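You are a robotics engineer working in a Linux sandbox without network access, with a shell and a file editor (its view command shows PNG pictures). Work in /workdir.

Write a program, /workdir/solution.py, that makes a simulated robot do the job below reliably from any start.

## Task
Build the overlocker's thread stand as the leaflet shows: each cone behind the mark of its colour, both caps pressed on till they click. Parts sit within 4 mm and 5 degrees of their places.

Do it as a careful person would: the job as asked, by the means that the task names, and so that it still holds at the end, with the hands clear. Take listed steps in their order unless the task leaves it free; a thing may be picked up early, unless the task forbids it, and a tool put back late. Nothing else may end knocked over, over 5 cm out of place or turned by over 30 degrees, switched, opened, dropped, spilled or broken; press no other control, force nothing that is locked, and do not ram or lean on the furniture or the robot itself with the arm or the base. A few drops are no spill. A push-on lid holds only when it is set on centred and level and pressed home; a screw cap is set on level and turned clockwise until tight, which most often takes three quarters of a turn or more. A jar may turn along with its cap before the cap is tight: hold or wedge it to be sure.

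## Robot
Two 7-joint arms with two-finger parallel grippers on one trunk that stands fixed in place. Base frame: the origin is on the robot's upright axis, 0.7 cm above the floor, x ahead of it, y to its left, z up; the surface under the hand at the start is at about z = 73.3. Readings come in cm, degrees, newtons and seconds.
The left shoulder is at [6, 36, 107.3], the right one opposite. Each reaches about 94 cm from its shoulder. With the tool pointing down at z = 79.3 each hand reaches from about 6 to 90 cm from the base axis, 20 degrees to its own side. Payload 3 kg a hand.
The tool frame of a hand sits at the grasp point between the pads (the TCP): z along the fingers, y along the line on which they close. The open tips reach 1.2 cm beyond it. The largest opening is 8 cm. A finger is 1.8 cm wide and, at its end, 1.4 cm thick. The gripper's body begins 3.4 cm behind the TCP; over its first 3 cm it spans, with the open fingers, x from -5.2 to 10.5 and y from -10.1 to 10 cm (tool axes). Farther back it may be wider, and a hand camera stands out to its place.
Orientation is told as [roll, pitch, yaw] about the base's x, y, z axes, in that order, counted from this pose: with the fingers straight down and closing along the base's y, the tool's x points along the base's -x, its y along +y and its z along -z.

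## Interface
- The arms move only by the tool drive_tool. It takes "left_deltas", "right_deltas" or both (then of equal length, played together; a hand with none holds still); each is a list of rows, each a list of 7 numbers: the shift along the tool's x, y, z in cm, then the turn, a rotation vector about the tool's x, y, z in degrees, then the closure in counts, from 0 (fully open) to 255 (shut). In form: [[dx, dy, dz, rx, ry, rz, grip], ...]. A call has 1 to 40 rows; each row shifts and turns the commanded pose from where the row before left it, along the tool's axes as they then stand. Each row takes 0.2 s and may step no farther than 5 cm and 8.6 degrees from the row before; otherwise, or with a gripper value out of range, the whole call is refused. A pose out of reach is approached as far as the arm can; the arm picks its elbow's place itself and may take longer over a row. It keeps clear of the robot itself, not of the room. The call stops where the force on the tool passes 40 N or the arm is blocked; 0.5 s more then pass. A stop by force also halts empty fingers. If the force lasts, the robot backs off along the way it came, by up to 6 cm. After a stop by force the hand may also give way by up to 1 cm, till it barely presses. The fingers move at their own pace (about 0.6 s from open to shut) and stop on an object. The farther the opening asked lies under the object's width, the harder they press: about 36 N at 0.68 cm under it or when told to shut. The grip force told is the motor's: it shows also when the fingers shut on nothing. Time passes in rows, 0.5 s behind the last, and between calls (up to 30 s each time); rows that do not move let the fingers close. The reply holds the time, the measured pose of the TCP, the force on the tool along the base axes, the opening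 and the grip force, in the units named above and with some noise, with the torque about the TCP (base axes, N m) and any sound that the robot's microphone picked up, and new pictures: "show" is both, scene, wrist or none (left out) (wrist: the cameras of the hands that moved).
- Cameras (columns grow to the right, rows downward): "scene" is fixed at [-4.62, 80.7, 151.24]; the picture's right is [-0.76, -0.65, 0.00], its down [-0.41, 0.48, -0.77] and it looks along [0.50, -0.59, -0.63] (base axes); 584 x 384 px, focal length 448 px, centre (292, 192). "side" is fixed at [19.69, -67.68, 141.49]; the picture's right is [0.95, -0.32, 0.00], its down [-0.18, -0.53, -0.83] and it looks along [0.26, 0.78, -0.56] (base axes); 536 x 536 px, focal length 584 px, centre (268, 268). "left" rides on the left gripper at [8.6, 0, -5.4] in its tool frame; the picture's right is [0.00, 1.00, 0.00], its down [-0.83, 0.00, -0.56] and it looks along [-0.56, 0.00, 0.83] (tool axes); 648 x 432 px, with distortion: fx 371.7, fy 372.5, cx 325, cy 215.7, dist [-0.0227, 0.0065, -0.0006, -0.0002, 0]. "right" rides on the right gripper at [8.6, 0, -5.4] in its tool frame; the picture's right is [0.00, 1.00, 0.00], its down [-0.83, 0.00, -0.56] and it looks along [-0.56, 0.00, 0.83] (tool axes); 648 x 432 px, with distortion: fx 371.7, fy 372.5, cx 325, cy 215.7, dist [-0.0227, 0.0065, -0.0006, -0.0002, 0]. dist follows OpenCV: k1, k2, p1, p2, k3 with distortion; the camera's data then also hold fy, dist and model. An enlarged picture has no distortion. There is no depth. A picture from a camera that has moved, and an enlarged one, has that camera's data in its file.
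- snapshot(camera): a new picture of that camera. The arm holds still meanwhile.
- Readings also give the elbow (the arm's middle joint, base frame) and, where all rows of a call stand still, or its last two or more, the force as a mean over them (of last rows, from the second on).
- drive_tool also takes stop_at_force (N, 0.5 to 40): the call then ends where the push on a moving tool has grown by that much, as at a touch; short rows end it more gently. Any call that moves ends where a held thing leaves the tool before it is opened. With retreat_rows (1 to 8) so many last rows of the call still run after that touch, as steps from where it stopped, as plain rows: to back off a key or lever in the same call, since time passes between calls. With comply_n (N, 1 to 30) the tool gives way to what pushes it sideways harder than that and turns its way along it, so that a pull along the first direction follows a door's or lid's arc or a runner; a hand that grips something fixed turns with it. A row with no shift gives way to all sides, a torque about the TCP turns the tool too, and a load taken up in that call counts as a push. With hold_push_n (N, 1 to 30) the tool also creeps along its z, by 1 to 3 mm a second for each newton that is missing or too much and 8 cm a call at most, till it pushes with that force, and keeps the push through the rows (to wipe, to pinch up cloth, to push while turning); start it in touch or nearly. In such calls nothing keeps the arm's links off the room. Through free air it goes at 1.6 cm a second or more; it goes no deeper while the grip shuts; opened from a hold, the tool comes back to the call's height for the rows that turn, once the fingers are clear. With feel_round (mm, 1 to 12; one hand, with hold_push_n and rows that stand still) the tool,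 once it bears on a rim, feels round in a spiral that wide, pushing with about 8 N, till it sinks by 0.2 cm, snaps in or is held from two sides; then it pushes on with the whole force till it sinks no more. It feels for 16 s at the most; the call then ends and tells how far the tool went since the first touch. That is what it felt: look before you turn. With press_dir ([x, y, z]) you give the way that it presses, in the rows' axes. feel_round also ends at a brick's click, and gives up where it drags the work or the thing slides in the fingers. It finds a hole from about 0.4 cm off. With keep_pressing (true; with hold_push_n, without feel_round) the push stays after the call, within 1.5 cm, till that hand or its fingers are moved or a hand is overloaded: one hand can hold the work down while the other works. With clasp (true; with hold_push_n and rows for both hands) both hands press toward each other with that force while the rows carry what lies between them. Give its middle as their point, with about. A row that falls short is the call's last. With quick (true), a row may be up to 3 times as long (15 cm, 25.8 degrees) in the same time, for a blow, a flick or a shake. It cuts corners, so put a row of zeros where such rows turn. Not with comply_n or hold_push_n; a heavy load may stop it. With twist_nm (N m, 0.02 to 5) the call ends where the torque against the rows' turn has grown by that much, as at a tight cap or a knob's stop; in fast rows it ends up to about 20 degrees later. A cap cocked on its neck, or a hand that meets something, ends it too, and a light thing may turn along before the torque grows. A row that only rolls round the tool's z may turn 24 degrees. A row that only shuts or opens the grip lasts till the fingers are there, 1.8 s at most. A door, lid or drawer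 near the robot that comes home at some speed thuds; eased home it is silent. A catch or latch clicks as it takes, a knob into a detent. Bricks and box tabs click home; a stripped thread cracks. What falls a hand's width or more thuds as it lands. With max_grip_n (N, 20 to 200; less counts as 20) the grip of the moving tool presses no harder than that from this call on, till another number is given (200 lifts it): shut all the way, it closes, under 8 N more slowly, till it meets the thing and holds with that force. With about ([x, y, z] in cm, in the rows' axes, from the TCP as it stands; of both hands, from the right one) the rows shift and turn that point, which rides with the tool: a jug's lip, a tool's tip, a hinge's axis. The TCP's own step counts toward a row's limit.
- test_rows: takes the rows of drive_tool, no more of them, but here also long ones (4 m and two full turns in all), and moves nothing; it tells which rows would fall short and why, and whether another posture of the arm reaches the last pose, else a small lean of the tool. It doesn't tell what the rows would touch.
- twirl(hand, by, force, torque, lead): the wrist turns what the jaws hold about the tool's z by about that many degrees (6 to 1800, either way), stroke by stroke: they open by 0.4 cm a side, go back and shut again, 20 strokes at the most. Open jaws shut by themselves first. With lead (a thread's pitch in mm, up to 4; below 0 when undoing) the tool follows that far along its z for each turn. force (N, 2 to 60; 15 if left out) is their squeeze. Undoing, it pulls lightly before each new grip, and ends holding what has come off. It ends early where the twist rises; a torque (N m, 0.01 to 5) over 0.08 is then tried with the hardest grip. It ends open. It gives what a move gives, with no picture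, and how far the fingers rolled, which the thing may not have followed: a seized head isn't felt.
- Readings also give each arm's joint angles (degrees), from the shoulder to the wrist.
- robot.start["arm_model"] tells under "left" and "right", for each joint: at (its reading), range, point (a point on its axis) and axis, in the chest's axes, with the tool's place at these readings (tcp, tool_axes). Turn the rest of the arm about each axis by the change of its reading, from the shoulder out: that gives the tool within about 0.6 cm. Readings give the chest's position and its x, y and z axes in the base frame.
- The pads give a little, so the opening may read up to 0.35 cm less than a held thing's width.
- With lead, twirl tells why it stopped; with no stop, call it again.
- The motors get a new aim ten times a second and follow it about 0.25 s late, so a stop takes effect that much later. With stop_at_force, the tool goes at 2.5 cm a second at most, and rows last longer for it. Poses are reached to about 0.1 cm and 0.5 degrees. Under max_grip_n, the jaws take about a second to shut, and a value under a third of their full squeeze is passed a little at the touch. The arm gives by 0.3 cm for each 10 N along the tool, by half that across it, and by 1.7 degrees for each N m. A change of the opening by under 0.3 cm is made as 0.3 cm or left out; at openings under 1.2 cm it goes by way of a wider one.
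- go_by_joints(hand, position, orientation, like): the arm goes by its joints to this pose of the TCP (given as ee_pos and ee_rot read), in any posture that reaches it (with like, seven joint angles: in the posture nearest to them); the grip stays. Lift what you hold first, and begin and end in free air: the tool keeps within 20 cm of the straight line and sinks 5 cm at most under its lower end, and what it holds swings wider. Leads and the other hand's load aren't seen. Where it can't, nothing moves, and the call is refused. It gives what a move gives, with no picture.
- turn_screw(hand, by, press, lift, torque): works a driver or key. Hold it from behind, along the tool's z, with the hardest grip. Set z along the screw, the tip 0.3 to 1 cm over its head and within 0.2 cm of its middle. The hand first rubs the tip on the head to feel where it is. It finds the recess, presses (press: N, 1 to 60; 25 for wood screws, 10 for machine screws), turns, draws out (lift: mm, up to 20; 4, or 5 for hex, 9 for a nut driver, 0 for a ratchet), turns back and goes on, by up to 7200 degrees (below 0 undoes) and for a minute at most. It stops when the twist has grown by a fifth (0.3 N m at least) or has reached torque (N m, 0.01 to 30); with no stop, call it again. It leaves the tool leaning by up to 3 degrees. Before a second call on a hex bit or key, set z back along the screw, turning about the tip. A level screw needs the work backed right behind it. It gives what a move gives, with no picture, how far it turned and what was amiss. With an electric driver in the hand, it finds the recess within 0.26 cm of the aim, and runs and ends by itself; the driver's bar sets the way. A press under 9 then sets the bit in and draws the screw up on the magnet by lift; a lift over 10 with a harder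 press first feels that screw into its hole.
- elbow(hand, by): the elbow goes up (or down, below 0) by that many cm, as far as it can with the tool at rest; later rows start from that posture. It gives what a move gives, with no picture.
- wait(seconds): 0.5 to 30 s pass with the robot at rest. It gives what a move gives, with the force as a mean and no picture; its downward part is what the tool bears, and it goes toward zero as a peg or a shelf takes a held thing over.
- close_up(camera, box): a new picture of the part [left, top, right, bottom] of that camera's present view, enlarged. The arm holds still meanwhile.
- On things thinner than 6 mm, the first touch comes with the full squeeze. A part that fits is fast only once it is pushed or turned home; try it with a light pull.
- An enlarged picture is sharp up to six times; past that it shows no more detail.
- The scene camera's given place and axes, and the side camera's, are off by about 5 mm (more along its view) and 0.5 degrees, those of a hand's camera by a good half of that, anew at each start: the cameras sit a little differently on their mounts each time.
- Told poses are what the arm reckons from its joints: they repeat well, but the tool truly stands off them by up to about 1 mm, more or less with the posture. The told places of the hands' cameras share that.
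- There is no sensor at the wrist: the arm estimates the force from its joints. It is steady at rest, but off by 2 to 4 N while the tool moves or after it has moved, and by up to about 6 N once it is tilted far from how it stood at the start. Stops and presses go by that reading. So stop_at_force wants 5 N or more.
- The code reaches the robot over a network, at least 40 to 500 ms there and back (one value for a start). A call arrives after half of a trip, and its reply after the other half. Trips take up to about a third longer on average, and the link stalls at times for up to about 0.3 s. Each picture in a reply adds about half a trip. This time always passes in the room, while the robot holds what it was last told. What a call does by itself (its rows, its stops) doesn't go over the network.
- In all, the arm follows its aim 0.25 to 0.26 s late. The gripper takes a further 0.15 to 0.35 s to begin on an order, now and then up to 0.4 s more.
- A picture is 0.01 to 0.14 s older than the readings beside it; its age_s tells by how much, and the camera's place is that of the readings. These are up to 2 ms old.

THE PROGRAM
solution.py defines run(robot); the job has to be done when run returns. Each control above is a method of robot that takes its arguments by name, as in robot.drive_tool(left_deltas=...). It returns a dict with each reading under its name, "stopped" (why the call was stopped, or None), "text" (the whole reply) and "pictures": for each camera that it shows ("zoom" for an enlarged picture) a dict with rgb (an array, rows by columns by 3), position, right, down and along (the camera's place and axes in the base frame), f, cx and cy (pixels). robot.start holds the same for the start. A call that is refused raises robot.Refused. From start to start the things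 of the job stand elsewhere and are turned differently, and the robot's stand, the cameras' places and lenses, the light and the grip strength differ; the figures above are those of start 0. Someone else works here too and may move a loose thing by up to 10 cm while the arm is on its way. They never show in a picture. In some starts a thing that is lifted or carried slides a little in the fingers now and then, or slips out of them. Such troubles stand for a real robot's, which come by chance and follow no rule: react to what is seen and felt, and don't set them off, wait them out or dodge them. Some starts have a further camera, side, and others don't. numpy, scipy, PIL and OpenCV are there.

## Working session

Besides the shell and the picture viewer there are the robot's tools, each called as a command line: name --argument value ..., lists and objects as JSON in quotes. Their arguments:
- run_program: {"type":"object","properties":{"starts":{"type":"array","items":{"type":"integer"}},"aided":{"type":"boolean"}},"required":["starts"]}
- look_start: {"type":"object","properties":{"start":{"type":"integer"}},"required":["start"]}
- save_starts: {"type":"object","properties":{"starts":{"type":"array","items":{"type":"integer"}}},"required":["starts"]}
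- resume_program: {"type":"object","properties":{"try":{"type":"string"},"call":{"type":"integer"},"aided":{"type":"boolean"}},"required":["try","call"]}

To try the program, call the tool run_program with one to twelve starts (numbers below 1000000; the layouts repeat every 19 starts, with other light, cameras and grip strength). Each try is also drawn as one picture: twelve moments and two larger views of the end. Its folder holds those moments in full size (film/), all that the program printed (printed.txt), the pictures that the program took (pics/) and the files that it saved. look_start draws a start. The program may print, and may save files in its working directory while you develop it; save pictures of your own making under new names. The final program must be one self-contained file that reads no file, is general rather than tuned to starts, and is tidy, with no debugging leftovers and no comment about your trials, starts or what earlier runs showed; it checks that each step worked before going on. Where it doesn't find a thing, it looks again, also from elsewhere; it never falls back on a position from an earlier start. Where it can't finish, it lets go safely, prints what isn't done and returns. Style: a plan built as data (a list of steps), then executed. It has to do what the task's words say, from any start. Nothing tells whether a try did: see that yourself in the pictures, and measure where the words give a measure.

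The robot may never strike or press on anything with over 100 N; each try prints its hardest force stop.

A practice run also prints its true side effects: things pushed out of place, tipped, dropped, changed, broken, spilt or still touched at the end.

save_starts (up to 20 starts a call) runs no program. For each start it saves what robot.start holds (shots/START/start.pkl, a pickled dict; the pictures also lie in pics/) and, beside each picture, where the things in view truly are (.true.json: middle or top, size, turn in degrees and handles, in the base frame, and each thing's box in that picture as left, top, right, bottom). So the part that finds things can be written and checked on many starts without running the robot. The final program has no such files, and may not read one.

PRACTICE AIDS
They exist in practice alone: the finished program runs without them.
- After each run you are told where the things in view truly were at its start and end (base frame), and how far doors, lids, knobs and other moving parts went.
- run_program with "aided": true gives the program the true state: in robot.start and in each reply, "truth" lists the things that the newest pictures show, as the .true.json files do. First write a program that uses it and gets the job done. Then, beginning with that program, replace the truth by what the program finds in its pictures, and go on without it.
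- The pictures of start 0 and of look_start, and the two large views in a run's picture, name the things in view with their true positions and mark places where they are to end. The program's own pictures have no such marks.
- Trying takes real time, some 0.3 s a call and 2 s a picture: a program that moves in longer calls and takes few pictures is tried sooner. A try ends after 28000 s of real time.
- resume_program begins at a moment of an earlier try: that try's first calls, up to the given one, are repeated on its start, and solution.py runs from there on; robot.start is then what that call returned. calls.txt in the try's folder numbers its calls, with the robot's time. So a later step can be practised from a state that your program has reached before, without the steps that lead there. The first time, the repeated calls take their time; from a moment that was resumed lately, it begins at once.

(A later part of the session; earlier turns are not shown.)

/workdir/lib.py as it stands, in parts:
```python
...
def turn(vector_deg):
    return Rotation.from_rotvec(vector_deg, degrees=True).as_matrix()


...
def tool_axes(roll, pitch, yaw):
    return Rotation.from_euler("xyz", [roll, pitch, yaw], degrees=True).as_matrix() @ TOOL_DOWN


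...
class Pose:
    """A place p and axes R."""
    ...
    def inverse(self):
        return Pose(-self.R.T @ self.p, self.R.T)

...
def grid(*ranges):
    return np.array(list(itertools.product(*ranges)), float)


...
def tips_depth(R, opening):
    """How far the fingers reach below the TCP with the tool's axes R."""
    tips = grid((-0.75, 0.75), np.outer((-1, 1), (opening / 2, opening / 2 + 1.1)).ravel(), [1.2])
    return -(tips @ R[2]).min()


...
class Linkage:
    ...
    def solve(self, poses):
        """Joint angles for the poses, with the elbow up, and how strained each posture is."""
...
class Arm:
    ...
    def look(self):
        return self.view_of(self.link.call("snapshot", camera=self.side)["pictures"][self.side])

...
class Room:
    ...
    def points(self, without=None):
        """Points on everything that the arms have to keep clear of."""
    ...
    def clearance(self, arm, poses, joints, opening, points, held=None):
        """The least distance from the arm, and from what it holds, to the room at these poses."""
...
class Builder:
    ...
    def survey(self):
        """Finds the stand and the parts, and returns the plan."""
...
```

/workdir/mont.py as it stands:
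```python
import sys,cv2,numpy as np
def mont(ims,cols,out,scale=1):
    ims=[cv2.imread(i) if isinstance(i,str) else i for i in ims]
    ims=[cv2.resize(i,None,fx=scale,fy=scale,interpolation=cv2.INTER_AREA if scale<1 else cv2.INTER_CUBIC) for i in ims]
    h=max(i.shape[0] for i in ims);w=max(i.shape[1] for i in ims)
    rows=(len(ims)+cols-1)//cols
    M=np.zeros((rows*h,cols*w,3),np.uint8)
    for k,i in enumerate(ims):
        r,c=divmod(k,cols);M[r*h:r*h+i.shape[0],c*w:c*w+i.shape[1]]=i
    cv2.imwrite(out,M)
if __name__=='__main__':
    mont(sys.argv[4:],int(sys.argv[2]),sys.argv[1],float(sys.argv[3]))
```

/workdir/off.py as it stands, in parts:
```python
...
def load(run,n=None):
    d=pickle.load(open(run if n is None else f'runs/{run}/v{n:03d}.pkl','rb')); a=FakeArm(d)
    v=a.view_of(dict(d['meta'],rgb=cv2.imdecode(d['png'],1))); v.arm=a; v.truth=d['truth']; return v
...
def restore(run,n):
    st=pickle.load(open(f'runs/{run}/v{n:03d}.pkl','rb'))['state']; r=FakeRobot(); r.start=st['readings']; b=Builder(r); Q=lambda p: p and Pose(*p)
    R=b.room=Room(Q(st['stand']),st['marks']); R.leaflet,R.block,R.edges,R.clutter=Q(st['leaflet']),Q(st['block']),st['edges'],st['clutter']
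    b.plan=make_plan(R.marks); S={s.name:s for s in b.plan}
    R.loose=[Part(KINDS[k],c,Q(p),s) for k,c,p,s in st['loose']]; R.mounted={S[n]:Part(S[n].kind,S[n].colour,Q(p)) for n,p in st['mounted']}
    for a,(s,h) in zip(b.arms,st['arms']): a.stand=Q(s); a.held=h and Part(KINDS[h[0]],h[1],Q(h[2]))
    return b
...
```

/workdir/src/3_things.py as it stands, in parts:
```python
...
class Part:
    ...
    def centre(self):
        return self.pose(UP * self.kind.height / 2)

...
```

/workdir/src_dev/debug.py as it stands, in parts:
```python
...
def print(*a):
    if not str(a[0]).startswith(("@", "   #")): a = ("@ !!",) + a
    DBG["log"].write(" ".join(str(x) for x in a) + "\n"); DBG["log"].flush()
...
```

```bash
cd /workdir && cat build.py; ls src_dev; cat src/1_geometry.py src/3_things.py; cat runs/014_start9/printed.txt | sort | uniq -c; ls runs/014_start9
```

```text
#!/usr/bin/env python3
import glob,sys
s=''.join(open(f).read() for f in sorted(glob.glob('src/*.py'))).rstrip()+'\n'
open('lib.py','w').write(s)
for a in sys.argv[1:]: s+='\n\n'+open(f'src_dev/{a}.py').read()
open('solution.py','w').write(s)
collect.py
debug.py
drop.py
drops.py
exp1.py
# ---------------------------------------------------------------- geometry

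UP = np.array([0.0, 0.0, 1.0])
TOOL_DOWN = np.diag([-1.0, 1.0, -1.0])


def unit(v):
    return v / np.maximum(norm(v, axis=-1, keepdims=True), 1e-12)


def turn(vector_deg):
    return Rotation.from_rotvec(vector_deg, degrees=True).as_matrix()


def turn_of(matrix):
    return Rotation.from_matrix(matrix).as_rotvec(degrees=True)


def tool_axes(roll, pitch, yaw):
    return Rotation.from_euler("xyz", [roll, pitch, yaw], degrees=True).as_matrix() @ TOOL_DOWN


def angle_between(a, b):
    return float(np.degrees(np.arctan2(norm(np.cross(a, b)), np.dot(a, b))))


def swing(a, b):
    """The shortest turn that takes direction a to direction b."""
    return turn(unit(np.cross(a, np.add(b, [1e-9, 2e-9, 3e-9]))) * angle_between(a, b))


class Pose:
    """A place p and axes R."""

    def __init__(self, p=(0, 0, 0), R=None):
        self.p = np.array(p, float)
        self.R = np.eye(3) if R is None else np.asarray(R, float)

    def __call__(self, points):
        return np.asarray(points, float) @ self.R.T + self.p

    def __mul__(self, other):
        return Pose(self(other.p), self.R @ other.R)

    def inverse(self):
        return Pose(-self.R.T @ self.p, self.R.T)

    def shifted(self, by):
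        return Pose(self.p + by, self.R)

    def at_height(self, z):
        return Pose([*self.p[:2], z], self.R)

    def turned(self, R, about):
        return Pose(about + R @ (self.p - about), R @ self.R)

    def is_like(self, other):
        return norm(self.p - other.p) < 4 and norm(self.R - other.R) < 0.6

    @property
    def axis(self):
        return self.R[:, 2]

    @property
    def heading(self):
        return float(np.degrees(np.arctan2(self.R[1, 0], self.R[0, 0])))


def level(p, heading=0.0):
    return Pose(p, turn([0, 0, heading]))


def grid(*ranges):
    return np.array(list(itertools.product(*ranges)), float)


def span(half, step):
    n = int(np.ceil(half / step))
    return np.linspace(-half, half, 2 * n + 1)


def ring(radius, z, n=48, centre=(0, 0)):
    a = np.arange(n) * 2 * np.pi / n
    return np.c_[centre[0] + radius * np.cos(a), centre[1] + radius * np.sin(a), np.full(n, z)]


def rectangle(centre, half_a, half_b):
    """Points round a rectangle, at most 1 cm apart."""
    a, b = np.array(half_a, float), np.array(half_b, float)
    corners = np.array(centre, float) + np.array([a + b, b - a, -a - b, a - b, a + b])
    return np.concatenate([np.linspace(p, q, int(np.ceil(norm(q - p))), endpoint=False)
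                           for p, q in zip(corners, corners[1:])])


# ---------------------------------------------------------------- the things

# The stand's frame: origin on the plate between the middle pins, x away from the marks.
PLATE_THICKNESS = 1.4
PIN_Y, PIN_HEIGHT = (11.4, 3.8, -3.8, -11.4), 8.6
SOCKET_Y, SOCKET_HEIGHT = (17.2, -17.2), 3.8
MARK_X, MARK_COLOURS = -4.2, ("yellow", "green", "red", "blue")
DISH_FLOOR = 0.4
MAST_SHOULDER, MAST_LENGTH = 16.5, 18.6
BLOCK_SIZE, BLOCK_HOLES_Y, BLOCK_FLOOR = (3.6, 11.0, 3.4), (3.2, -3.2), 0.4
RAIL_SIZE, RAIL_REST_HEIGHT = (2.0, 37.0, 1.0), 1.2
LEAFLET_SIZE, LEAFLET_LEAN = (42.0, 29.7), Pose(R=turn([0, 25, 0]))


def rings(*profile):
    return np.concatenate([ring(radius, z) for radius, z in profile])


def box_loops(size):
    """The faces of a box that stands on the origin."""
    half = np.diag(size) / 2
    return [(rectangle(half[2] + sign * half[k], half[k - 1], half[k - 2]), sign * np.eye(3)[k])
            for k in range(3) for sign in (1, -1)]


STAND = Shape(loops=[(rectangle([MARK_X, y, 0.03], [0.8, 0, 0], [0, 2.2, 0]), UP) for y in PIN_Y]
              + [(ring(0.7, SOCKET_HEIGHT, centre=(0, y)), UP) for y in SOCKET_Y])
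PAD_OUTLINE = np.array([(0.7, 5.02, 1.12), (0.7, 3.99, 1.12), (0.25, 4.01, 1.19), (0, 4.1, 1.21),
                        (-0.25, 4.02, 1.25), (-0.7, 4.03, 1.13), (-0.87, 3.99, 0.6), (-0.87, 4.15, 0.34),
                        (-0.87, 4.01, 0.12), (-0.87, 4.01, -0.51), (-0.87, 4.84, -0.53), (0.87, 4.84, -0.53),
                        (0.87, 4.96, -0.52), (0.87, 4.97, 0.86)])
OPEN_PADS = Shape(loops=[(PAD_OUTLINE * [1, sign, 1], np.eye(3)[0]) for sign in (1, -1)])
BLOCK = Shape(loops=box_loops(BLOCK_SIZE))
LEAFLET = Shape([LEAFLET_LEAN(box_loops((0, *LEAFLET_SIZE))[0][0])])


@dataclass(frozen=True, eq=False)
class Kind:
    """A sort of part. Its frame has the origin in the middle of its foot and z upward."""
    name: str
    shape: Shape
    radius: float
    height: float
    areas: tuple        # of its patch of colour in a picture
    widths: tuple       # between the pads
    hold_at: tuple      # the TCP's height over its foot as it stands, lies or stands on its head
    tilts: tuple        # the tilts at which it can be let go on the table, the best first

    @property
    def slack(self):
        """How far it can slide down in the fingers and still be held."""
        return max(self.height - self.hold_at[0], 0)


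DISH = Kind("dish",
            Shape([rings((2.6, 0), (2.7, 0.1), (2.7, 1.2))],
                  [(ring(2.7, 1.2), UP), (ring(2.45, 1.2), UP), (ring(0.45, DISH_FLOOR), 0.45 * UP),
                   (ring(2.6, 0), -UP), (ring(0.45, 0), -UP)]),
            radius=2.7, height=1.2, areas=(6, 45), widths=(4.8, 5.7), hold_at=(1.4, 0.9, 0.6),
            tilts=(0, 20, 45, 70, 97))
ADAPTER = Kind("adapter",
               Shape([rings((1.65, 0), (1.36, 2.92), (1.19, 3.2))],
                     [(ring(1.19, 3.2), UP), (ring(0.44, 3.2), UP), (ring(0.44, 0), -UP), (ring(1.63, 0), -UP)]),
               radius=1.6, height=3.2, areas=(1.5, 20), widths=(2.2, 3.4), hold_at=(2.8, 2.0, 1.0),
               tilts=(0, 12, 24, 96, 110))
CONE = Kind("cone",
            Shape([rings((2.3, 0.62), (2.7, 1.33), (2.18, 9.16), (1.9, 9.68))],
                  [(ring(1.9, 9.68), UP), (ring(1.03, 10.5), UP), (ring(0.74, 10.5), UP), (ring(2.07, 0), -UP)]),
            radius=2.7, height=10.5, areas=(7, 110), widths=(4.0, 5.6), hold_at=(8.0, 8.0, 2.4),
            tilts=(0, 8, 94))
MAST = Kind("mast",
            Shape([rings((0.6, 0), (0.6, MAST_SHOULDER)),
                   rings((0.4, MAST_SHOULDER), (0.4, 18.35), (0.2, MAST_LENGTH))],
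                  [(ring(0.6, MAST_SHOULDER), UP), (ring(0.2, MAST_LENGTH), UP)]),
            radius=0.6, height=MAST_LENGTH, areas=(6, 30), widths=(0.7, 1.5), hold_at=(15.7, 10.5, 10.5),
            tilts=(90,))
# A lying mast mirrors the table in its flanks; only a core, a little over its axis, looks like steel.
MAST_CORE, MAST_CORE_RISE = Shape([piece * [0.7, 0.7, 1] for piece in MAST.shape.pieces]), 0.18
RAIL = Kind("rail",
            Shape(loops=box_loops(RAIL_SIZE) + [(ring(0.5, z, 24, (0, y)), (2 * z - 1) * UP)
                                                for y in PIN_Y + SOCKET_Y for z in (0, 1)]),
            radius=1.0, height=1.0, areas=(12, 160), widths=(0.6, 2.4), hold_at=(1.38, 0.5, 0.5),
            tilts=(0, 25, 48))
CAP = Kind("cap",
           Shape([rings((0.95, 0), (1.0, 0.06), (1.0, 1.6), (0.42, 2.03))],
                 [(ring(1.0, 1.6), ring(0.62, 0.78)), (ring(0.96, 0), -UP), (ring(0.43, 0), -UP)]),
           radius=1.0, height=2.0, areas=(1.2, 9), widths=(1.5, 2.3), hold_at=(1.45, 1.1, 0.6),
           tilts=(0, 12, 24, 90, 104))


@dataclass(eq=False)
class Part:
    kind: Kind
    colour: str
    pose: Pose
    score: float = 1.0

    @property
    def centre(self):
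        return self.pose(UP * self.kind.height / 2)

    @property
    def tilt(self):
        return angle_between(self.pose.axis, UP)

    @property
    def sort(self):
        return self.kind, self.colour

    def moved(self, by):
        return replace(self, pose=by * self.pose)

    def flipped(self):
        return replace(self, pose=self.pose.turned(turn(self.pose.R[:, 1] * 180), self.centre))


      1 Not done: dish on pin 4, adapter on pin 1, adapter on pin 2, adapter on pin 3, adapter on pin 4, yellow cone, green cone, red cone, blue cone, left mast, right mast, guide rail, left cap, right cap
     14 dish on pin 4: no hand gets at the dish
calls.txt
film
film.png
pics
printed.txt
solution.py
```

```bash
cd /workdir && cat > src_dev/surveyonly.py <<'EOF'
def _run(robot):
    b = Builder(robot); b.survey(); v = b.arms[0].look(); print("@ state", v.n)
EOF
./build.py debug surveyonly
```

```text
(no output)
```

run_program --starts '[9,10,11]' --aided true

```text
start 9: the program ran to its end; ended at 84 s after 39 calls; force stops 0; side effects: none; picture: runs/015_start9/film.png
truly, at the start (base frame, cm): cone dish middle [58.8, -16.9, 75.0], turned 70.0 degrees; cone adapter middle [56.0, -5.3, 76.0], turned 119.0 degrees; overlock cone middle [49.2, 56.0, 79.7], turned -62.0 degrees; cone dish middle [43.0, -21.3, 75.0], turned 126.0 degrees; cone adapter middle [43.5, 6.7, 76.0], turned 77.0 degrees; overlock cone middle [36.1, 36.8, 79.7], turned -118.0 degrees; cone dish middle [79.6, -8.0, 75.0], turned 41.0 degrees; cone adapter middle [49.8, -7.0, 76.0], turned -154.0 degrees; overlock cone middle [40.1, 52.6, 79.7], turned 82.0 degrees; cone dish middle [69.4, 4.7, 75.0], turned -67.0 degrees; cone adapter middle [65.1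, -26.6, 76.0], turned -89.0 degrees; overlock cone middle [48.5, 42.3, 79.7], turned -72.0 degrees; stand mast middle [70.0, -7.1, 84.1], turned -75.0 degrees; stand mast middle [71.6, -13.2, 84.1], turned -75.0 degrees; thread guide rail middle [62.6, 40.3, 76.1], turned -74.0 degrees; mast cap middle [44.3, 34.4, 75.4], turned -14.0 degrees
truly, at the end (base frame, cm): cone dish middle [58.8, -16.9, 75.0], turned 70.0 degrees; cone adapter middle [56.0, -5.3, 76.0], turned 119.0 degrees; overlock cone middle [49.2, 56.0, 79.7], turned -62.0 degrees; cone dish middle [43.0, -21.3, 75.0], turned 126.0 degrees; cone adapter middle [43.5, 6.7, 76.0], turned 77.0 degrees; overlock cone middle [36.1, 36.8, 79.7], turned -118.0 degrees; cone dish middle [79.6, -8.0, 75.0], turned 41.0 degrees; cone adapter middle [49.8, -7.0, 76.0], turned -154.0 degrees; overlock cone middle [40.1, 52.6, 79.7], turned 82.0 degrees; cone dish middle [69.4, 4.7, 75.0], turned -67.0 degrees; cone adapter middle [65.1, -26.6, 76.0], turned -89.0 degrees; overlock cone middle [48.5, 42.3, 79.7], turned -72.0 degrees; stand mast middle [70.0, -7.1, 84.1], turned -75.0 degrees; stand mast middle [71.6, -13.2, 84.1], turned -75.0 degrees; thread guide rail middle [62.6, 40.3, 76.1], turned -74.0 degrees; mast cap middle [44.3, 34.4, 75.4], turned -14.0 degrees

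start 10: the program ran to its end; ended at 91 s after 39 calls; force stops 0; side effects: none; picture: runs/015_start10/film.png
truly, at the start (base frame, cm): cone dish middle [52.8, -7.6, 75.2], turned 40.0 degrees; cone adapter middle [42.4, 12.1, 76.2], turned -57.0 degrees; overlock cone middle [62.5, 51.4, 79.9], turned -61.0 degrees; cone dish middle [56.4, -22.9, 75.2], turned -160.0 degrees; cone adapter middle [44.0, 0.5, 76.2], turned 81.0 degrees; overlock cone middle [51.6, 32.7, 79.9], turned -84.0 degrees; cone dish middle [64.6, -14.8, 75.2], turned -105.0 degrees; cone adapter middle [89.0, -11.7, 76.2], turned 26.0 degrees; overlock cone middle [54.1, 42.2, 79.9], turned -84.0 degrees; cone dish middle [65.8, -25.3, 75.2], turned 154.0 degrees; cone adapter middle [53.5, 4.0, 76.2], turned 170.0 degrees; overlock cone middle [67.5, 38.7, 79.9], turned -67.0 degrees; stand mast middle [71.9, -16.7, 84.3], turned -89.0 degrees; stand mast middle [72.0, -23.1, 84.3], turned -89.0 degrees; thread guide rail middle [74.1, 29.4, 76.3], turned -88.0 degrees; mast cap middle [53.7, 12.5, 75.6], turned 123.0 degrees
truly, at the end (base frame, cm): cone dish middle [52.8, -7.6, 75.2], turned 40.0 degrees; cone adapter middle [42.4, 12.1, 76.2], turned -57.0 degrees; overlock cone middle [62.5, 51.4, 79.9], turned -61.0 degrees; cone dish middle [56.4, -22.9, 75.2], turned -160.0 degrees; cone adapter middle [44.0, 0.5, 76.2], turned 81.0 degrees; overlock cone middle [51.6, 32.7, 79.9], turned -84.0 degrees; cone dish middle [64.6, -14.8, 75.2], turned -105.0 degrees; cone adapter middle [89.0, -11.7, 76.2], turned 26.0 degrees; overlock cone middle [54.1, 42.2, 79.9], turned -84.0 degrees; cone dish middle [65.8, -25.3, 75.2], turned 154.0 degrees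; cone adapter middle [53.5, 4.0, 76.2], turned 170.0 degrees; overlock cone middle [67.5, 38.7, 79.9], turned -67.0 degrees; stand mast middle [71.9, -16.7, 84.3], turned -89.0 degrees; stand mast middle [72.0, -23.1, 84.3], turned -89.0 degrees; thread guide rail middle [74.1, 29.4, 76.3], turned -88.0 degrees; mast cap middle [53.7, 12.5, 75.6], turned 123.0 degrees

start 11: the program ran to its end; ended at 94 s after 39 calls; force stops 0; side effects: none; picture: runs/015_start11/film.png
truly, at the start (base frame, cm): cone dish middle [47.4, 15.5, 74.2], turned 158.0 degrees; cone adapter middle [40.7, 28.0, 75.2], turned -60.0 degrees; overlock cone middle [55.0, 55.8, 78.8], turned -106.0 degrees; cone dish middle [57.1, -11.9, 74.2], turned 165.0 degrees; cone adapter middle [74.6, 6.4, 75.2], turned 32.0 degrees; overlock cone middle [37.9, 36.2, 78.8], turned -56.0 degrees; cone dish middle [68.9, -17.6, 74.2], turned -5.0 degrees; cone adapter middle [76.4, -28.2, 75.2], turned 69.0 degrees; overlock cone middle [43.3, 56.9, 78.8], turned -105.0 degrees; cone dish middle [87.1, -13.5, 74.2], turned -151.0 degrees; cone adapter middle [40.0, 21.7, 75.2], turned 160.0 degrees; overlock cone middle [56.9, 46.0, 78.8], turned 50.0 degrees; stand mast middle [75.1, -6.3, 83.3], turned -76.0 degrees; stand mast middle [76.6, -12.5, 83.3], turned -76.0 degrees; thread guide rail middle [67.3, 41.0, 75.3], turned -76.0 degrees; mast cap middle [47.8, 31.9, 74.6], turned -58.0 degrees
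truly, at the end (base frame, cm): cone dish middle [47.4, 15.5, 74.2], turned 158.0 degrees; cone adapter middle [40.7, 28.0, 75.2], turned -60.0 degrees; overlock cone middle [55.0, 55.8, 78.8], turned -106.0 degrees; cone dish middle [57.1, -11.9, 74.2], turned 165.0 degrees; cone adapter middle [74.6, 6.4, 75.2], turned 32.0 degrees; overlock cone middle [37.9, 36.2, 78.8], turned -56.0 degrees; cone dish middle [68.9, -17.6, 74.2], turned -5.0 degrees; cone adapter middle [76.4, -28.2, 75.2], turned 69.0 degrees; overlock cone middle [43.3, 56.9, 78.8], turned -105.0 degrees; cone dish middle [87.1, -13.5, 74.2], turned -151.0 degrees; cone adapter middle [40.0, 21.7, 75.2], turned 160.0 degrees; overlock cone middle [56.9, 46.0, 78.8], turned 50.0 degrees; stand mast middle [75.1, -6.3, 83.3], turned -76.0 degrees; stand mast middle [76.6, -12.5, 83.3], turned -76.0 degrees; thread guide rail middle [67.3, 41.0, 75.3], turned -76.0 degrees; mast cap middle [47.8, 31.9, 74.6], turned -58.0 degrees
```

View /workdir/runs/014_start10/film.png

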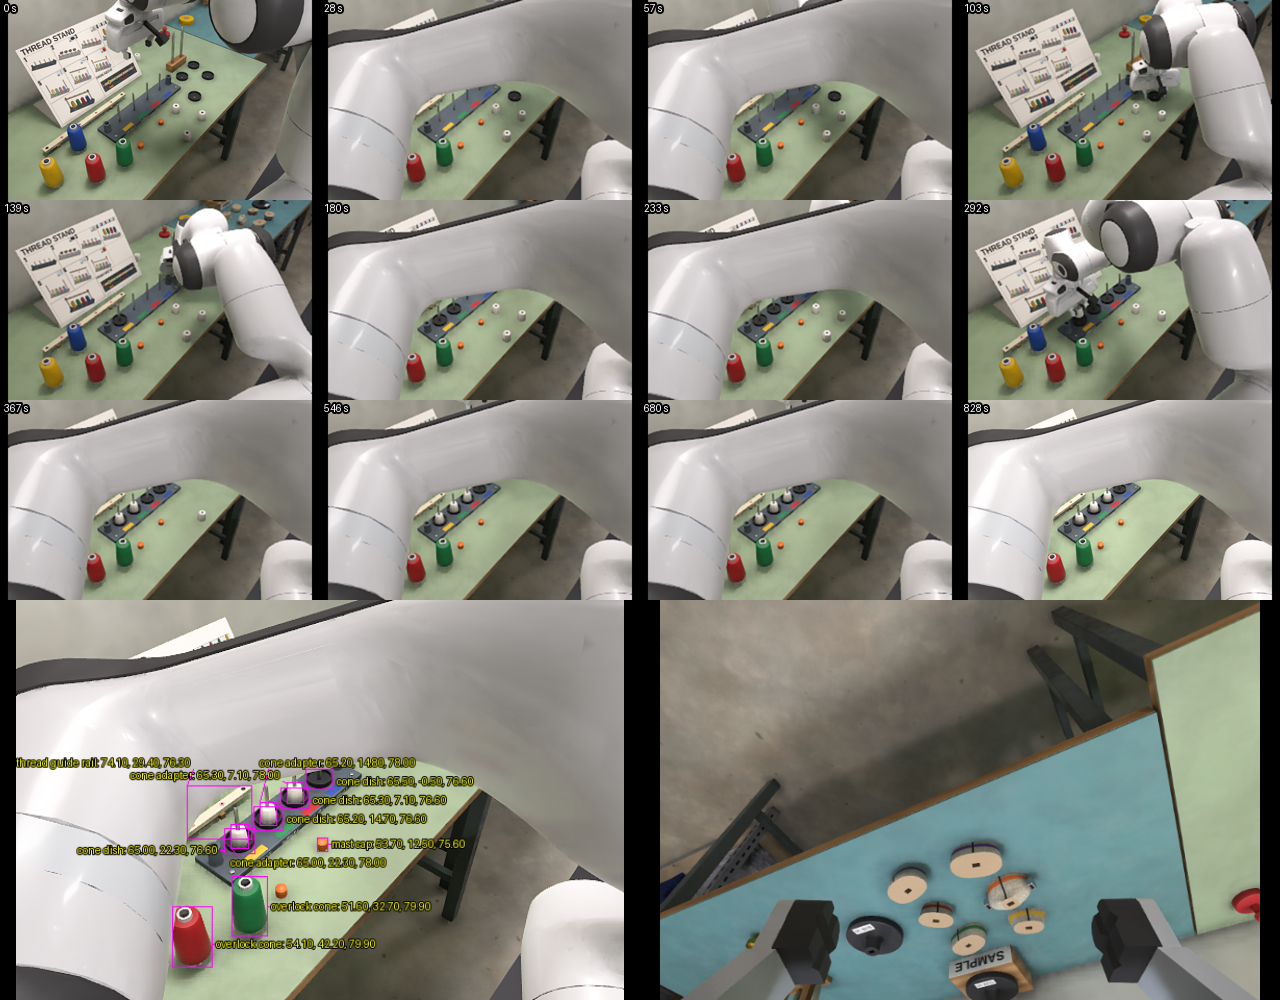

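```bash
cd /workdir && for s in 9 10 11; do grep '^@' runs/015_start$s/log.txt | cut -c1-200 | head -3; ls runs/015_start$s/*.pkl | xargs -n1 basename | tr '\n' ' '; echo; done
cat > t33.py <<'EOF'
from off import *
ims=[]
for s in (9,10,11):
    fs=sorted(glob.glob(f'runs/015_start{s}/v*.pkl'))
    for f in fs[6:8]:
        v=load(f); ims.append(v.rgb[...,::-1].astype(np.uint8))
im=np.vstack([np.hstack(ims[i:i+2]) for i in (0,2,4)]); cv2.imwrite('v/a.png',im)
EOF
python3 t33.py
```

```text
@ stand [56.97 18.22 75.83] 14.75073328571841 ['yellow', 'green', 'red', 'blue'] edges [-26. -60.  37.  60.] clutter 79 L-R [-0.08 -0.02  0.02] leaflet [14.95 -0.31 -1.4 ]
@   mast steel 1.0 tilt 0.0 err [ 0.01 -0.02  0.03] truetilt 0
@   mast steel 1.0 tilt 0.0 err [ 0.05 -0.11  0.03] truetilt 0
end.pkl v003.pkl v005.pkl v007.pkl v009.pkl v011.pkl v014.pkl v016.pkl v018.pkl v020.pkl v022.pkl v024.pkl v026.pkl v028.pkl v031.pkl v033.pkl v035.pkl v037.pkl v038.pkl 
@ stand [65.21 10.94 76.  ] 1.329637153735142 ['yellow', 'green', 'red', 'blue'] edges [-26. -60.  37.  61.] clutter 76 L-R [-0.03  0.03 -0.03] leaflet [14.17  5.39 -1.4 ]
@   mast steel 1.0 tilt 0.0 err [ 0.01 -0.06  0.02] truetilt 0
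@   mast steel 1.0 tilt 0.0 err [-0.02 -0.07  0.02] truetilt 0
end.pkl v003.pkl v005.pkl v007.pkl v009.pkl v011.pkl v014.pkl v016.pkl v018.pkl v020.pkl v022.pkl v024.pkl v026.pkl v028.pkl v031.pkl v033.pkl v035.pkl v037.pkl v038.pkl 
@ stand [62.73 19.42 75.03] 13.61337732430878 ['yellow', 'green', 'red', 'blue'] edges [-26. -60.  37.  60.] clutter 80 L-R [-0.11 -0.04 -0.07] leaflet [14.39  0.74 -1.4 ]
@   mast steel 1.0 tilt 0.0 err [0.15 0.1  0.04] truetilt 0
@   mast steel 1.0 tilt 0.0 err [0.12 0.12 0.04] truetilt 0
end.pkl v003.pkl v005.pkl v007.pkl v009.pkl v011.pkl v014.pkl v016.pkl v018.pkl v020.pkl v022.pkl v024.pkl v026.pkl v028.pkl v031.pkl v033.pkl v035.pkl v037.pkl v038.pkl 
```

View /workdir/v/a.png

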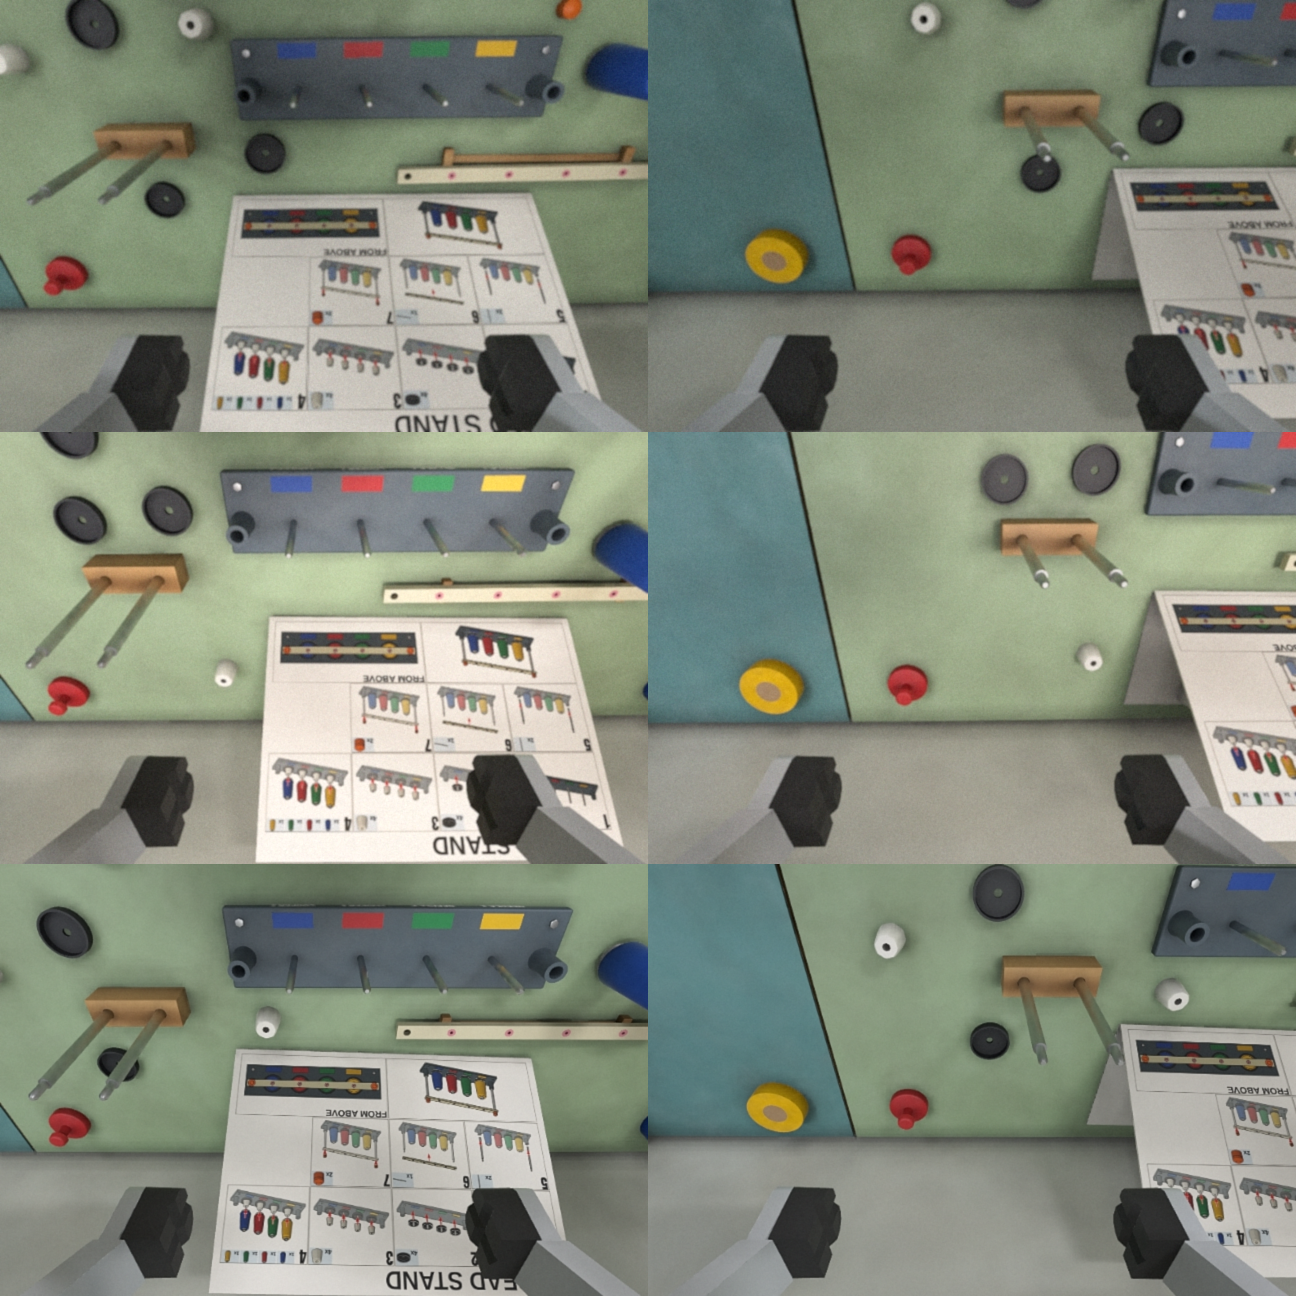

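```bash
cd /workdir && cat > t34.py <<'EOF'
from off import *
import sys
for s,near in ((9,[79.6,-8]),(10,[89,-11.7]),(11,[87.1,-13.5])):
    b=restore(f'015_start{s}',38); room=b.room
    part=min(room.loose,key=lambda p:norm(p.centre[:2]-near)); arm=b.arms[1]; k=part.kind
    print(s,k.name,room.stand.inverse()(part.centre),'from shoulder',norm((part.centre-arm.linkage.shoulder)[:2]), part.centre[2]-arm.linkage.shoulder[2])
    if s==9: print(arm.linkage.limits.T)
    op=2*k.radius+1.5; pts=room.points(part)
    G=grid(range(-25,26,5),range(-35,71,5),range(0,360,10)); poses=[]
    for r,p,y in G:
        R=tool_axes(0,0,y)@turn([r,0,0])@turn([0,p,0]); z=max(room.table_z+k.hold_at[0],room.table_z+tips_depth(R,op)+.17)
        poses.append(Pose([*part.centre[:2],z],R))
    J,S=arm.linkage.solve(poses); ok=np.flatnonzero(np.isfinite(S))
    gaps=np.array([room.clearance(arm,[poses[i]],J[i][None],op,pts) for i in ok])
    print(' reachable',len(ok),'clear',(gaps>.2).sum())
    for roll in (0,5,10,15,20,25):
        m=np.flatnonzero(abs(G[ok,0])==roll)
        for j in m[np.argsort(-gaps[m])][:2]: print('   ',G[ok[j]],round(gaps[j],2),J[ok[j]].round(),round(S[ok[j]],1))
EOF
python3 t34.py
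```

```text
9 dish [ 14.95 -30.98  -0.8 ] from shoulder 78.50885941536636 -32.27043697823402
[[-164.  -99. -164.    6. -164.  -33. -209.]
 [ 164.   99.  164.  174.  164.  179.  119.]]
 reachable 3559 clear 10
    [  0. -15.  20.] -1.15 [21. 62. -0. 74. -1. 30.  1.] 0.0
    [  0.  15. 200.] -1.16 [  21.   62.   -0.   74.   -1.   30. -179.] 0.0
    [  5. -20. 130.] -0.78 [  17.   78.    0.   37.   22.   70. -123.] 4.4
    [ -5.  20. 310.] -0.78 [17. 78.  0. 37. 22. 70. 57.] 4.3
    [ 10. -20. 140.] -0.43 [  16.   77.    0.   40.   24.   69. -135.] 3.5
    [-10.  20. 320.] -0.44 [16. 77.  0. 40. 24. 69. 45.] 3.4
    [ 15. -20. 150.] 0.07 [  16.   78.    0.   37.   26.   71. -147.] 4.3
    [ 15. -25. 140.] 0.01 [  15.   76.    0.   41.   31.   69. -141.] 3.1
    [ 20. -30. 140.] 0.24 [  13.   78.    0.   39.   37.   72. -147.] 3.6
    [-20.  30. 320.] 0.24 [13. 77.  0. 39. 37. 72. 33.] 3.6
    [ 25. -20. 160.] 0.75 [  14.   76.    0.   40.   33.   71. -164.] 3.3
    [ 25. -15. 170.] 0.68 [  15.   77.    0.   39.   30.   71. -170.] 3.7
10 adapter [ 23.16 -23.14   0.2 ] from shoulder 86.41230446171716 -31.11141052399043
 reachable 1002 clear 0
    [  0.  45. 150.] -2.25 [ 20.  82.  -0.  38. -54.  42. -93.] 4.4
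    [  0.  55. 150.] -2.36 [ 21.  81.  -0.  42. -72.  42. -79.] 4.4
    [ -5.  60. 160.] -2.37 [ 20.  77.  -0.  48. -87.  36. -75.] 4.3
    [  5.  50. 150.] -2.44 [ 20.  78.  -0.  45. -67.  37. -79.] 3.1
    [ 10.  45. 140.] -2.05 [ 20.  82.  -0.  38. -56.  42. -78.] 4.4
    [ 10.  40. 140.] -2.12 [ 20.  82.  -0.  38. -48.  41. -85.] 4.2
    [ 15.  50. 140.] -2.17 [ 20.  79.  -0.  44. -68.  39. -64.] 3.6
    [ 15.  60. 140.] -2.39 [ 22.  82.  -0.  40. -80.  46. -54.] 5.5
    [ 20.  40. 130.] -2.15 [ 20.  80.  -0.  41. -54.  39. -66.] 3.6
    [ 20.  45. 130.] -2.16 [ 21.  82.  -0.  38. -60.  43. -61.] 4.6
    [ 25.  35. 120.] -1.98 [ 20.  81.  -0.  38. -50.  41. -59.] 4.2
    [ 25.  45. 130.] -2.0 [ 20.  79.  -0.  44. -66.  38. -52.] 3.3
11 dish [ 16.02 -37.65  -0.8 ] from shoulder 84.2424531772302 -33.047406322436785
 reachable 1683 clear 8
    [  0.  20. 200.] -0.65 [  15.   76.    0.   48.    3.   35. -186.] 1.3
    [  0. -20.  20.] -0.65 [15. 76.  0. 48.  3. 35. -7.] 1.3
    [ -5. -25.  20.] -0.04 [ 15.  73.   0.  55.  14.  27. -15.] 0.3
    [  5.  25. 200.] -0.04 [  15.   73.    0.   55.   14.   27. -195.] 0.3
    [ 10.  25. 190.] 0.13 [  15.   72.    0.   57.   16.   25. -185.] 0.2
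    [ 10.  20. 180.] -0.31 [  15.   74.    0.   53.    7.   32. -168.] 0.6
    [ 15.  25. 180.] 0.19 [  16.   71.    0.   60.   17.   22. -176.] 0.0
    [-15.  40. 270.] 0.01 [10. 81.  0. 39. 51. 50. 64.] 3.8
    [-20.  35. 280.] 0.58 [10. 82.  0. 37. 47. 52. 57.] 4.6
    [ 20. -35. 100.] 0.32 [  10.   82.    0.   37.   46.   52. -123.] 4.6
    [ 25. -30. 110.] 0.69 [  10.   81.    0.   37.   45.   52. -132.] 4.4
    [-25.  30. 290.] 0.69 [10. 81.  0. 37. 45. 52. 48.] 4.4
```

save_starts --starts '[28,29,30,31,32,47,48,49,66,67,68,85,86,87,104,105,106,124,125,143]'

```text
shots/28: start.pkl, pics/000_scene.true.json, pics/000_right.true.json, pics/000_left.true.json, pics/000_side.true.json
shots/29: start.pkl, pics/000_scene.true.json, pics/000_right.true.json, pics/000_left.true.json, pics/000_side.true.json
shots/30: start.pkl, pics/000_scene.true.json, pics/000_right.true.json, pics/000_left.true.json, pics/000_side.true.json
shots/31: start.pkl, pics/000_scene.true.json, pics/000_right.true.json, pics/000_left.true.json, pics/000_side.true.json
shots/32: start.pkl, pics/000_scene.true.json, pics/000_right.true.json, pics/000_left.true.json, pics/000_side.true.json
shots/47: start.pkl, pics/000_scene.true.json, pics/000_right.true.json, pics/000_left.true.json, pics/000_side.true.json
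shots/48: start.pkl, pics/000_scene.true.json, pics/000_right.true.json, pics/000_left.true.json, pics/000_side.true.json
shots/49: start.pkl, pics/000_scene.true.json, pics/000_right.true.json, pics/000_left.true.json, pics/000_side.true.json
shots/66: start.pkl, pics/000_scene.true.json, pics/000_right.true.json, pics/000_left.true.json, pics/000_side.true.json
shots/67: start.pkl, pics/000_scene.true.json, pics/000_right.true.json, pics/000_left.true.json, pics/000_side.true.json
shots/68: start.pkl, pics/000_scene.true.json, pics/000_right.true.json, pics/000_left.true.json, pics/000_side.true.json
shots/85: start.pkl, pics/000_scene.true.json, pics/000_right.true.json, pics/000_left.true.json, pics/000_side.true.json
shots/86: start.pkl, pics/000_scene.true.json, pics/000_right.true.json, pics/000_left.true.json, pics/000_side.true.json
shots/87: start.pkl, pics/000_scene.true.json, pics/000_right.true.json, pics/000_left.true.json, pics/000_side.true.json
shots/104: start.pkl, pics/000_scene.true.json, pics/000_right.true.json, pics/000_left.true.json, pics/000_side.true.json
shots/105: start.pkl, pics/000_scene.true.json, pics/000_right.true.json, pics/000_left.true.json, pics/000_side.true.json
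shots/106: start.pkl, pics/000_scene.true.json, pics/000_right.true.json, pics/000_left.true.json, pics/000_side.true.json
shots/124: start.pkl, pics/000_scene.true.json, pics/000_right.true.json, pics/000_left.true.json, pics/000_side.true.json
shots/125: start.pkl, pics/000_scene.true.json, pics/000_right.true.json, pics/000_left.true.json, pics/000_side.true.json
shots/143: start.pkl, pics/000_scene.true.json, pics/000_right.true.json, pics/000_left.true.json, pics/000_side.true.json
```

```bash
cd /workdir && cat > t35.py <<'EOF'
import json,glob,numpy as np,sys
np.set_printoptions(precision=1,suppress=True,linewidth=220)
for s in sorted((int(d.split('/')[1]) for d in glob.glob('shots/*')),key=lambda s:(s%19,s)):
    T={}
    for f in glob.glob(f'shots/{s}/pics/*.true.json'):
        d=json.load(open(f)); d=d if isinstance(d,list) else d.get('things',d)
        for t in d: T[(t['name'],tuple(t['centre']))]=t
    ms=sorted([t for t in T.values() if t['name']=='stand mast'],key=lambda t:-t['centre'][1])
    if len(ms)<2: print(s,'masts?'); continue
    a,b=np.array(ms[0]['centre']),np.array(ms[1]['centre']); h=np.radians(ms[0]['turn']+90 if 'turn' in ms[0] else np.degrees(np.arctan2(*(a-b)[[1,0]]))-90)
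    R=np.array([[np.cos(h),-np.sin(h)],[np.sin(h),np.cos(h)]]); o=(a+b)[:2]/2-R@[6,-31]
    out=[f"{t['name'].split()[-1][:2]}{tuple(int(round(x)) for x in R.T@(np.array(t['centre'][:2])-o))}" for t in sorted(T.values(),key=lambda t:t['name']) if 'stand' not in t['name']]
    print(s%19,s,o,round(np.degrees(h)),'z',round(a[2]-10.7,1),''.join(out).replace(' ',''))
EOF
python3 t35.py
```

```text
0 0 [52.2 20.3] 10 z 72.3 ad(-20,2)ad(-6,-33)ad(-21,-6)ad(-21,-34)di(-10,5)di(0,-45)di(7,-20)di(-19,-22)ca(-10,19)co(3,39)co(-17,24)co(-8,37)co(3,27)ra(10,20)
1 1 [63.8 16.2] 8 z 72.1 ad(1,-25)ad(-12,-22)ad(-13,-14)ad(8,-7)di(11,-43)di(9,-17)di(-20,-3)di(-4,-37)ca(-13,14)co(-2,41)co(-20,25)co(-11,33)co(0,30)ra(10,20)
2 2 [57.4 21.6] -3 z 73.0 ad(-8,-5)ad(-21,20)ad(-16,-36)ad(-6,-22)di(-15,-20)di(16,-46)di(16,-34)di(2,-22)ca(-9,8)co(4,37)co(-15,27)co(-5,41)co(-2,25)ra(10,20)
3 3 [57.2 18.5] 3 z 72.8 ad(-17,-9)ad(-14,-41)ad(-22,-19)ad(9,-19)di(-11,-23)di(9,-43)di(7,-4)di(-2,-35)ca(-18,5)co(-5,38)co(-15,23)co(-16,39)co(-2,25)ra(9,20)
4 4 [64.1 25.1] 13 z 73.7 ad(7,-22)ad(-11,-7)ad(-14,2)ad(-20,9)di(-2,-31)di(-14,-23)di(-13,-35)di(14,-45)ca(-19,17)co(-5,39)co(-15,26)co(-18,39)co(-1,27)ra(9,16)
5 5 [57.1 12.2] -4 z 72.2 ad(-18,-13)ad(-12,-3)ad(-24,8)ad(-9,-24)di(-3,-45)di(-16,-37)di(8,-6)di(7,-21)ca(-18,12)co(0,37)co(-18,22)co(-10,37)co(-9,25)ra(10,18)
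6 6 [55.1 18.9] 14 z 72.7 ad(-20,-27)ad(-16,-7)ad(10,-20)ad(-15,0)di(11,-7)di(-11,-32)di(-2,-27)di(-4,-44)ca(-16,18)co(1,37)co(-13,28)co(-15,38)co(-4,27)ra(10,20)
7 7 [68.1  6.4] -4 z 73.5 ad(1,-23)ad(8,-21)ad(-19,-4)ad(-10,-6)di(8,-12)di(-7,-33)di(15,-31)di(-17,-15)ca(-11,22)co(-3,37)co(-19,22)co(-14,38)co(-6,28)ra(6,18)
8 8 [55.6 -3. ] -11 z 72.6 ad(-13,-2)ad(-18,5)ad(10,-8)ad(10,-21)di(-15,-11)di(-13,-25)di(18,-34)di(-3,-27)ca(-13,3)co(-4,39)co(-12,24)co(-12,40)co(2,27)ra(10,20)
9 28 [57.1 18.3] 15 z 73.9 ad(-7,-23)ad(-16,-8)ad(-14,-23)ad(-4,-45)di(-7,-34)di(-24,-35)di(15,-31)di(8,-16)ca(-8,19)co(2,38)co(-16,23)co(-8,37)co(-2,25)ra(11,20)
9 47 [57.1 18.3] 15 z 73.7 ad(-7,-23)ad(-16,-8)ad(-14,-23)ad(-4,-45)di(-7,-34)di(-24,-35)di(15,-31)di(8,-16)ca(-8,19)co(2,38)co(-16,23)co(-8,37)co(-2,25)ra(11,20)
9 66 [57.2 18.4] 14 z 73.3 ad(-7,-23)ad(-16,-8)ad(-14,-23)ad(-4,-46)di(-7,-35)di(-24,-35)di(15,-31)di(8,-16)ca(-9,19)co(2,38)co(-16,23)co(-8,37)co(-2,25)ra(11,20)
9 85 [57.1 18.3] 15 z 73.4 ad(-7,-23)ad(-16,-8)ad(-14,-23)ad(-4,-45)di(-7,-34)di(-24,-35)di(15,-31)di(8,-16)ca(-8,19)co(2,38)co(-16,23)co(-8,37)co(-2,25)ra(11,20)
9 104 [57.1 18.3] 15 z 72.1 ad(-7,-23)ad(-16,-8)ad(-14,-23)ad(-4,-45)di(-7,-34)di(-24,-35)di(15,-31)di(8,-16)ca(-8,19)co(2,38)co(-16,23)co(-8,37)co(-2,25)ra(11,20)
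10 29 [65.5 11. ] 1 z 73.5 ad(-23,1)ad(-22,-10)ad(23,-23)ad(-12,-7)di(-13,-18)di(-10,-34)di(-1,-26)di(0,-36)ca(-12,2)co(-2,40)co(-14,22)co(-11,31)co(2,28)ra(9,18)
10 48 [65.5 11. ] 1 z 72.7 ad(-23,1)ad(-22,-10)ad(23,-23)ad(-12,-7)di(-13,-18)di(-10,-34)di(-1,-26)di(0,-36)ca(-12,2)co(-2,40)co(-14,22)co(-11,31)co(2,28)ra(9,18)
10 67 [65.5 11. ] 1 z 73.5 ad(-23,1)ad(-22,-10)ad(23,-23)ad(-12,-7)di(-13,-18)di(-10,-34)di(-1,-26)di(0,-36)ca(-12,2)co(-2,40)co(-14,22)co(-11,31)co(2,28)ra(9,18)
10 86 [65.5 11. ] 1 z 72.4 ad(-23,1)ad(-22,-10)ad(23,-23)ad(-12,-7)di(-13,-18)di(-10,-34)di(-1,-26)di(0,-36)ca(-12,2)co(-2,40)co(-14,22)co(-11,31)co(2,28)ra(9,18)
10 105 [65.5 11. ] 1 z 73.4 ad(-23,1)ad(-22,-10)ad(23,-23)ad(-12,-7)di(-13,-18)di(-10,-34)di(-1,-26)di(0,-36)ca(-12,2)co(-2,40)co(-14,22)co(-11,31)co(2,28)ra(9,18)
10 124 [65.5 10.9] 1 z 73.6 ad(-23,2)ad(-22,-10)ad(23,-23)ad(-12,-7)di(-13,-18)di(-10,-34)di(-1,-26)di(0,-36)ca(-12,2)co(-2,41)co(-14,22)co(-11,31)co(2,28)ra(9,18)
10 143 [65.5 11. ] 1 z 73.9 ad(-23,1)ad(-22,-10)ad(23,-23)ad(-12,-7)di(-13,-18)di(-10,-34)di(-1,-26)di(0,-36)ca(-12,2)co(-2,40)co(-14,22)co(-11,31)co(2,28)ra(9,18)
11 30 [62.7 19.3] 14 z 72.4 ad(-19,14)ad(9,-15)ad(2,-49)ad(-22,8)di(-16,0)di(-13,-29)di(-3,-37)di(16,-38)ca(-12,16)co(1,37)co(-20,22)co(-10,41)co(1,27)ra(10,20)
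11 49 [62.7 19.3] 14 z 73.8 ad(-19,14)ad(9,-15)ad(2,-49)ad(-22,8)di(-16,0)di(-13,-29)di(-3,-37)di(16,-38)ca(-12,16)co(1,37)co(-20,22)co(-10,41)co(1,27)ra(10,20)
11 68 [62.7 19.3] 14 z 73.0 ad(-19,14)ad(9,-15)ad(2,-49)ad(-22,8)di(-16,0)di(-13,-29)di(-3,-37)di(16,-38)ca(-12,16)co(1,37)co(-20,22)co(-10,41)co(1,27)ra(10,20)
11 87 [62.7 19.3] 14 z 72.3 ad(-19,14)ad(9,-15)ad(2,-49)ad(-22,8)di(-16,0)di(-13,-29)di(-3,-37)di(16,-38)ca(-12,16)co(1,37)co(-20,22)co(-10,41)co(1,27)ra(10,20)
11 106 [62.7 19.3] 14 z 73.1 ad(-19,14)ad(9,-15)ad(2,-49)ad(-22,8)di(-16,0)di(-13,-29)di(-3,-37)di(16,-38)ca(-12,16)co(1,37)co(-20,22)co(-10,41)co(1,27)ra(10,20)
11 125 [62.7 19.3] 14 z 72.2 ad(-19,14)ad(9,-15)ad(2,-49)ad(-22,8)di(-16,0)di(-13,-29)di(-3,-37)di(16,-38)ca(-12,16)co(1,37)co(-20,22)co(-10,41)co(1,27)ra(10,20)
12 31 [66.1 14.5] -13 z 72.0 ad(-12,-13)ad(-10,-6)ad(-12,-22)ad(-22,9)di(8,-16)di(-20,-36)di(21,-29)di(1,-44)ca(-11,11)co(1,37)co(-15,23)co(-18,37)co(-5,26)ra(9,20)
13 32 [50.4 21.7] 13 z 73.5 ad(5,-21)ad(-19,15)ad(-11,-28)ad(10,-3)di(-13,-5)di(-12,-20)di(24,-39)di(-3,-41)ca(-9,21)co(-1,40)co(-15,24)co(-15,39)co(1,27)ra(10,20)
```

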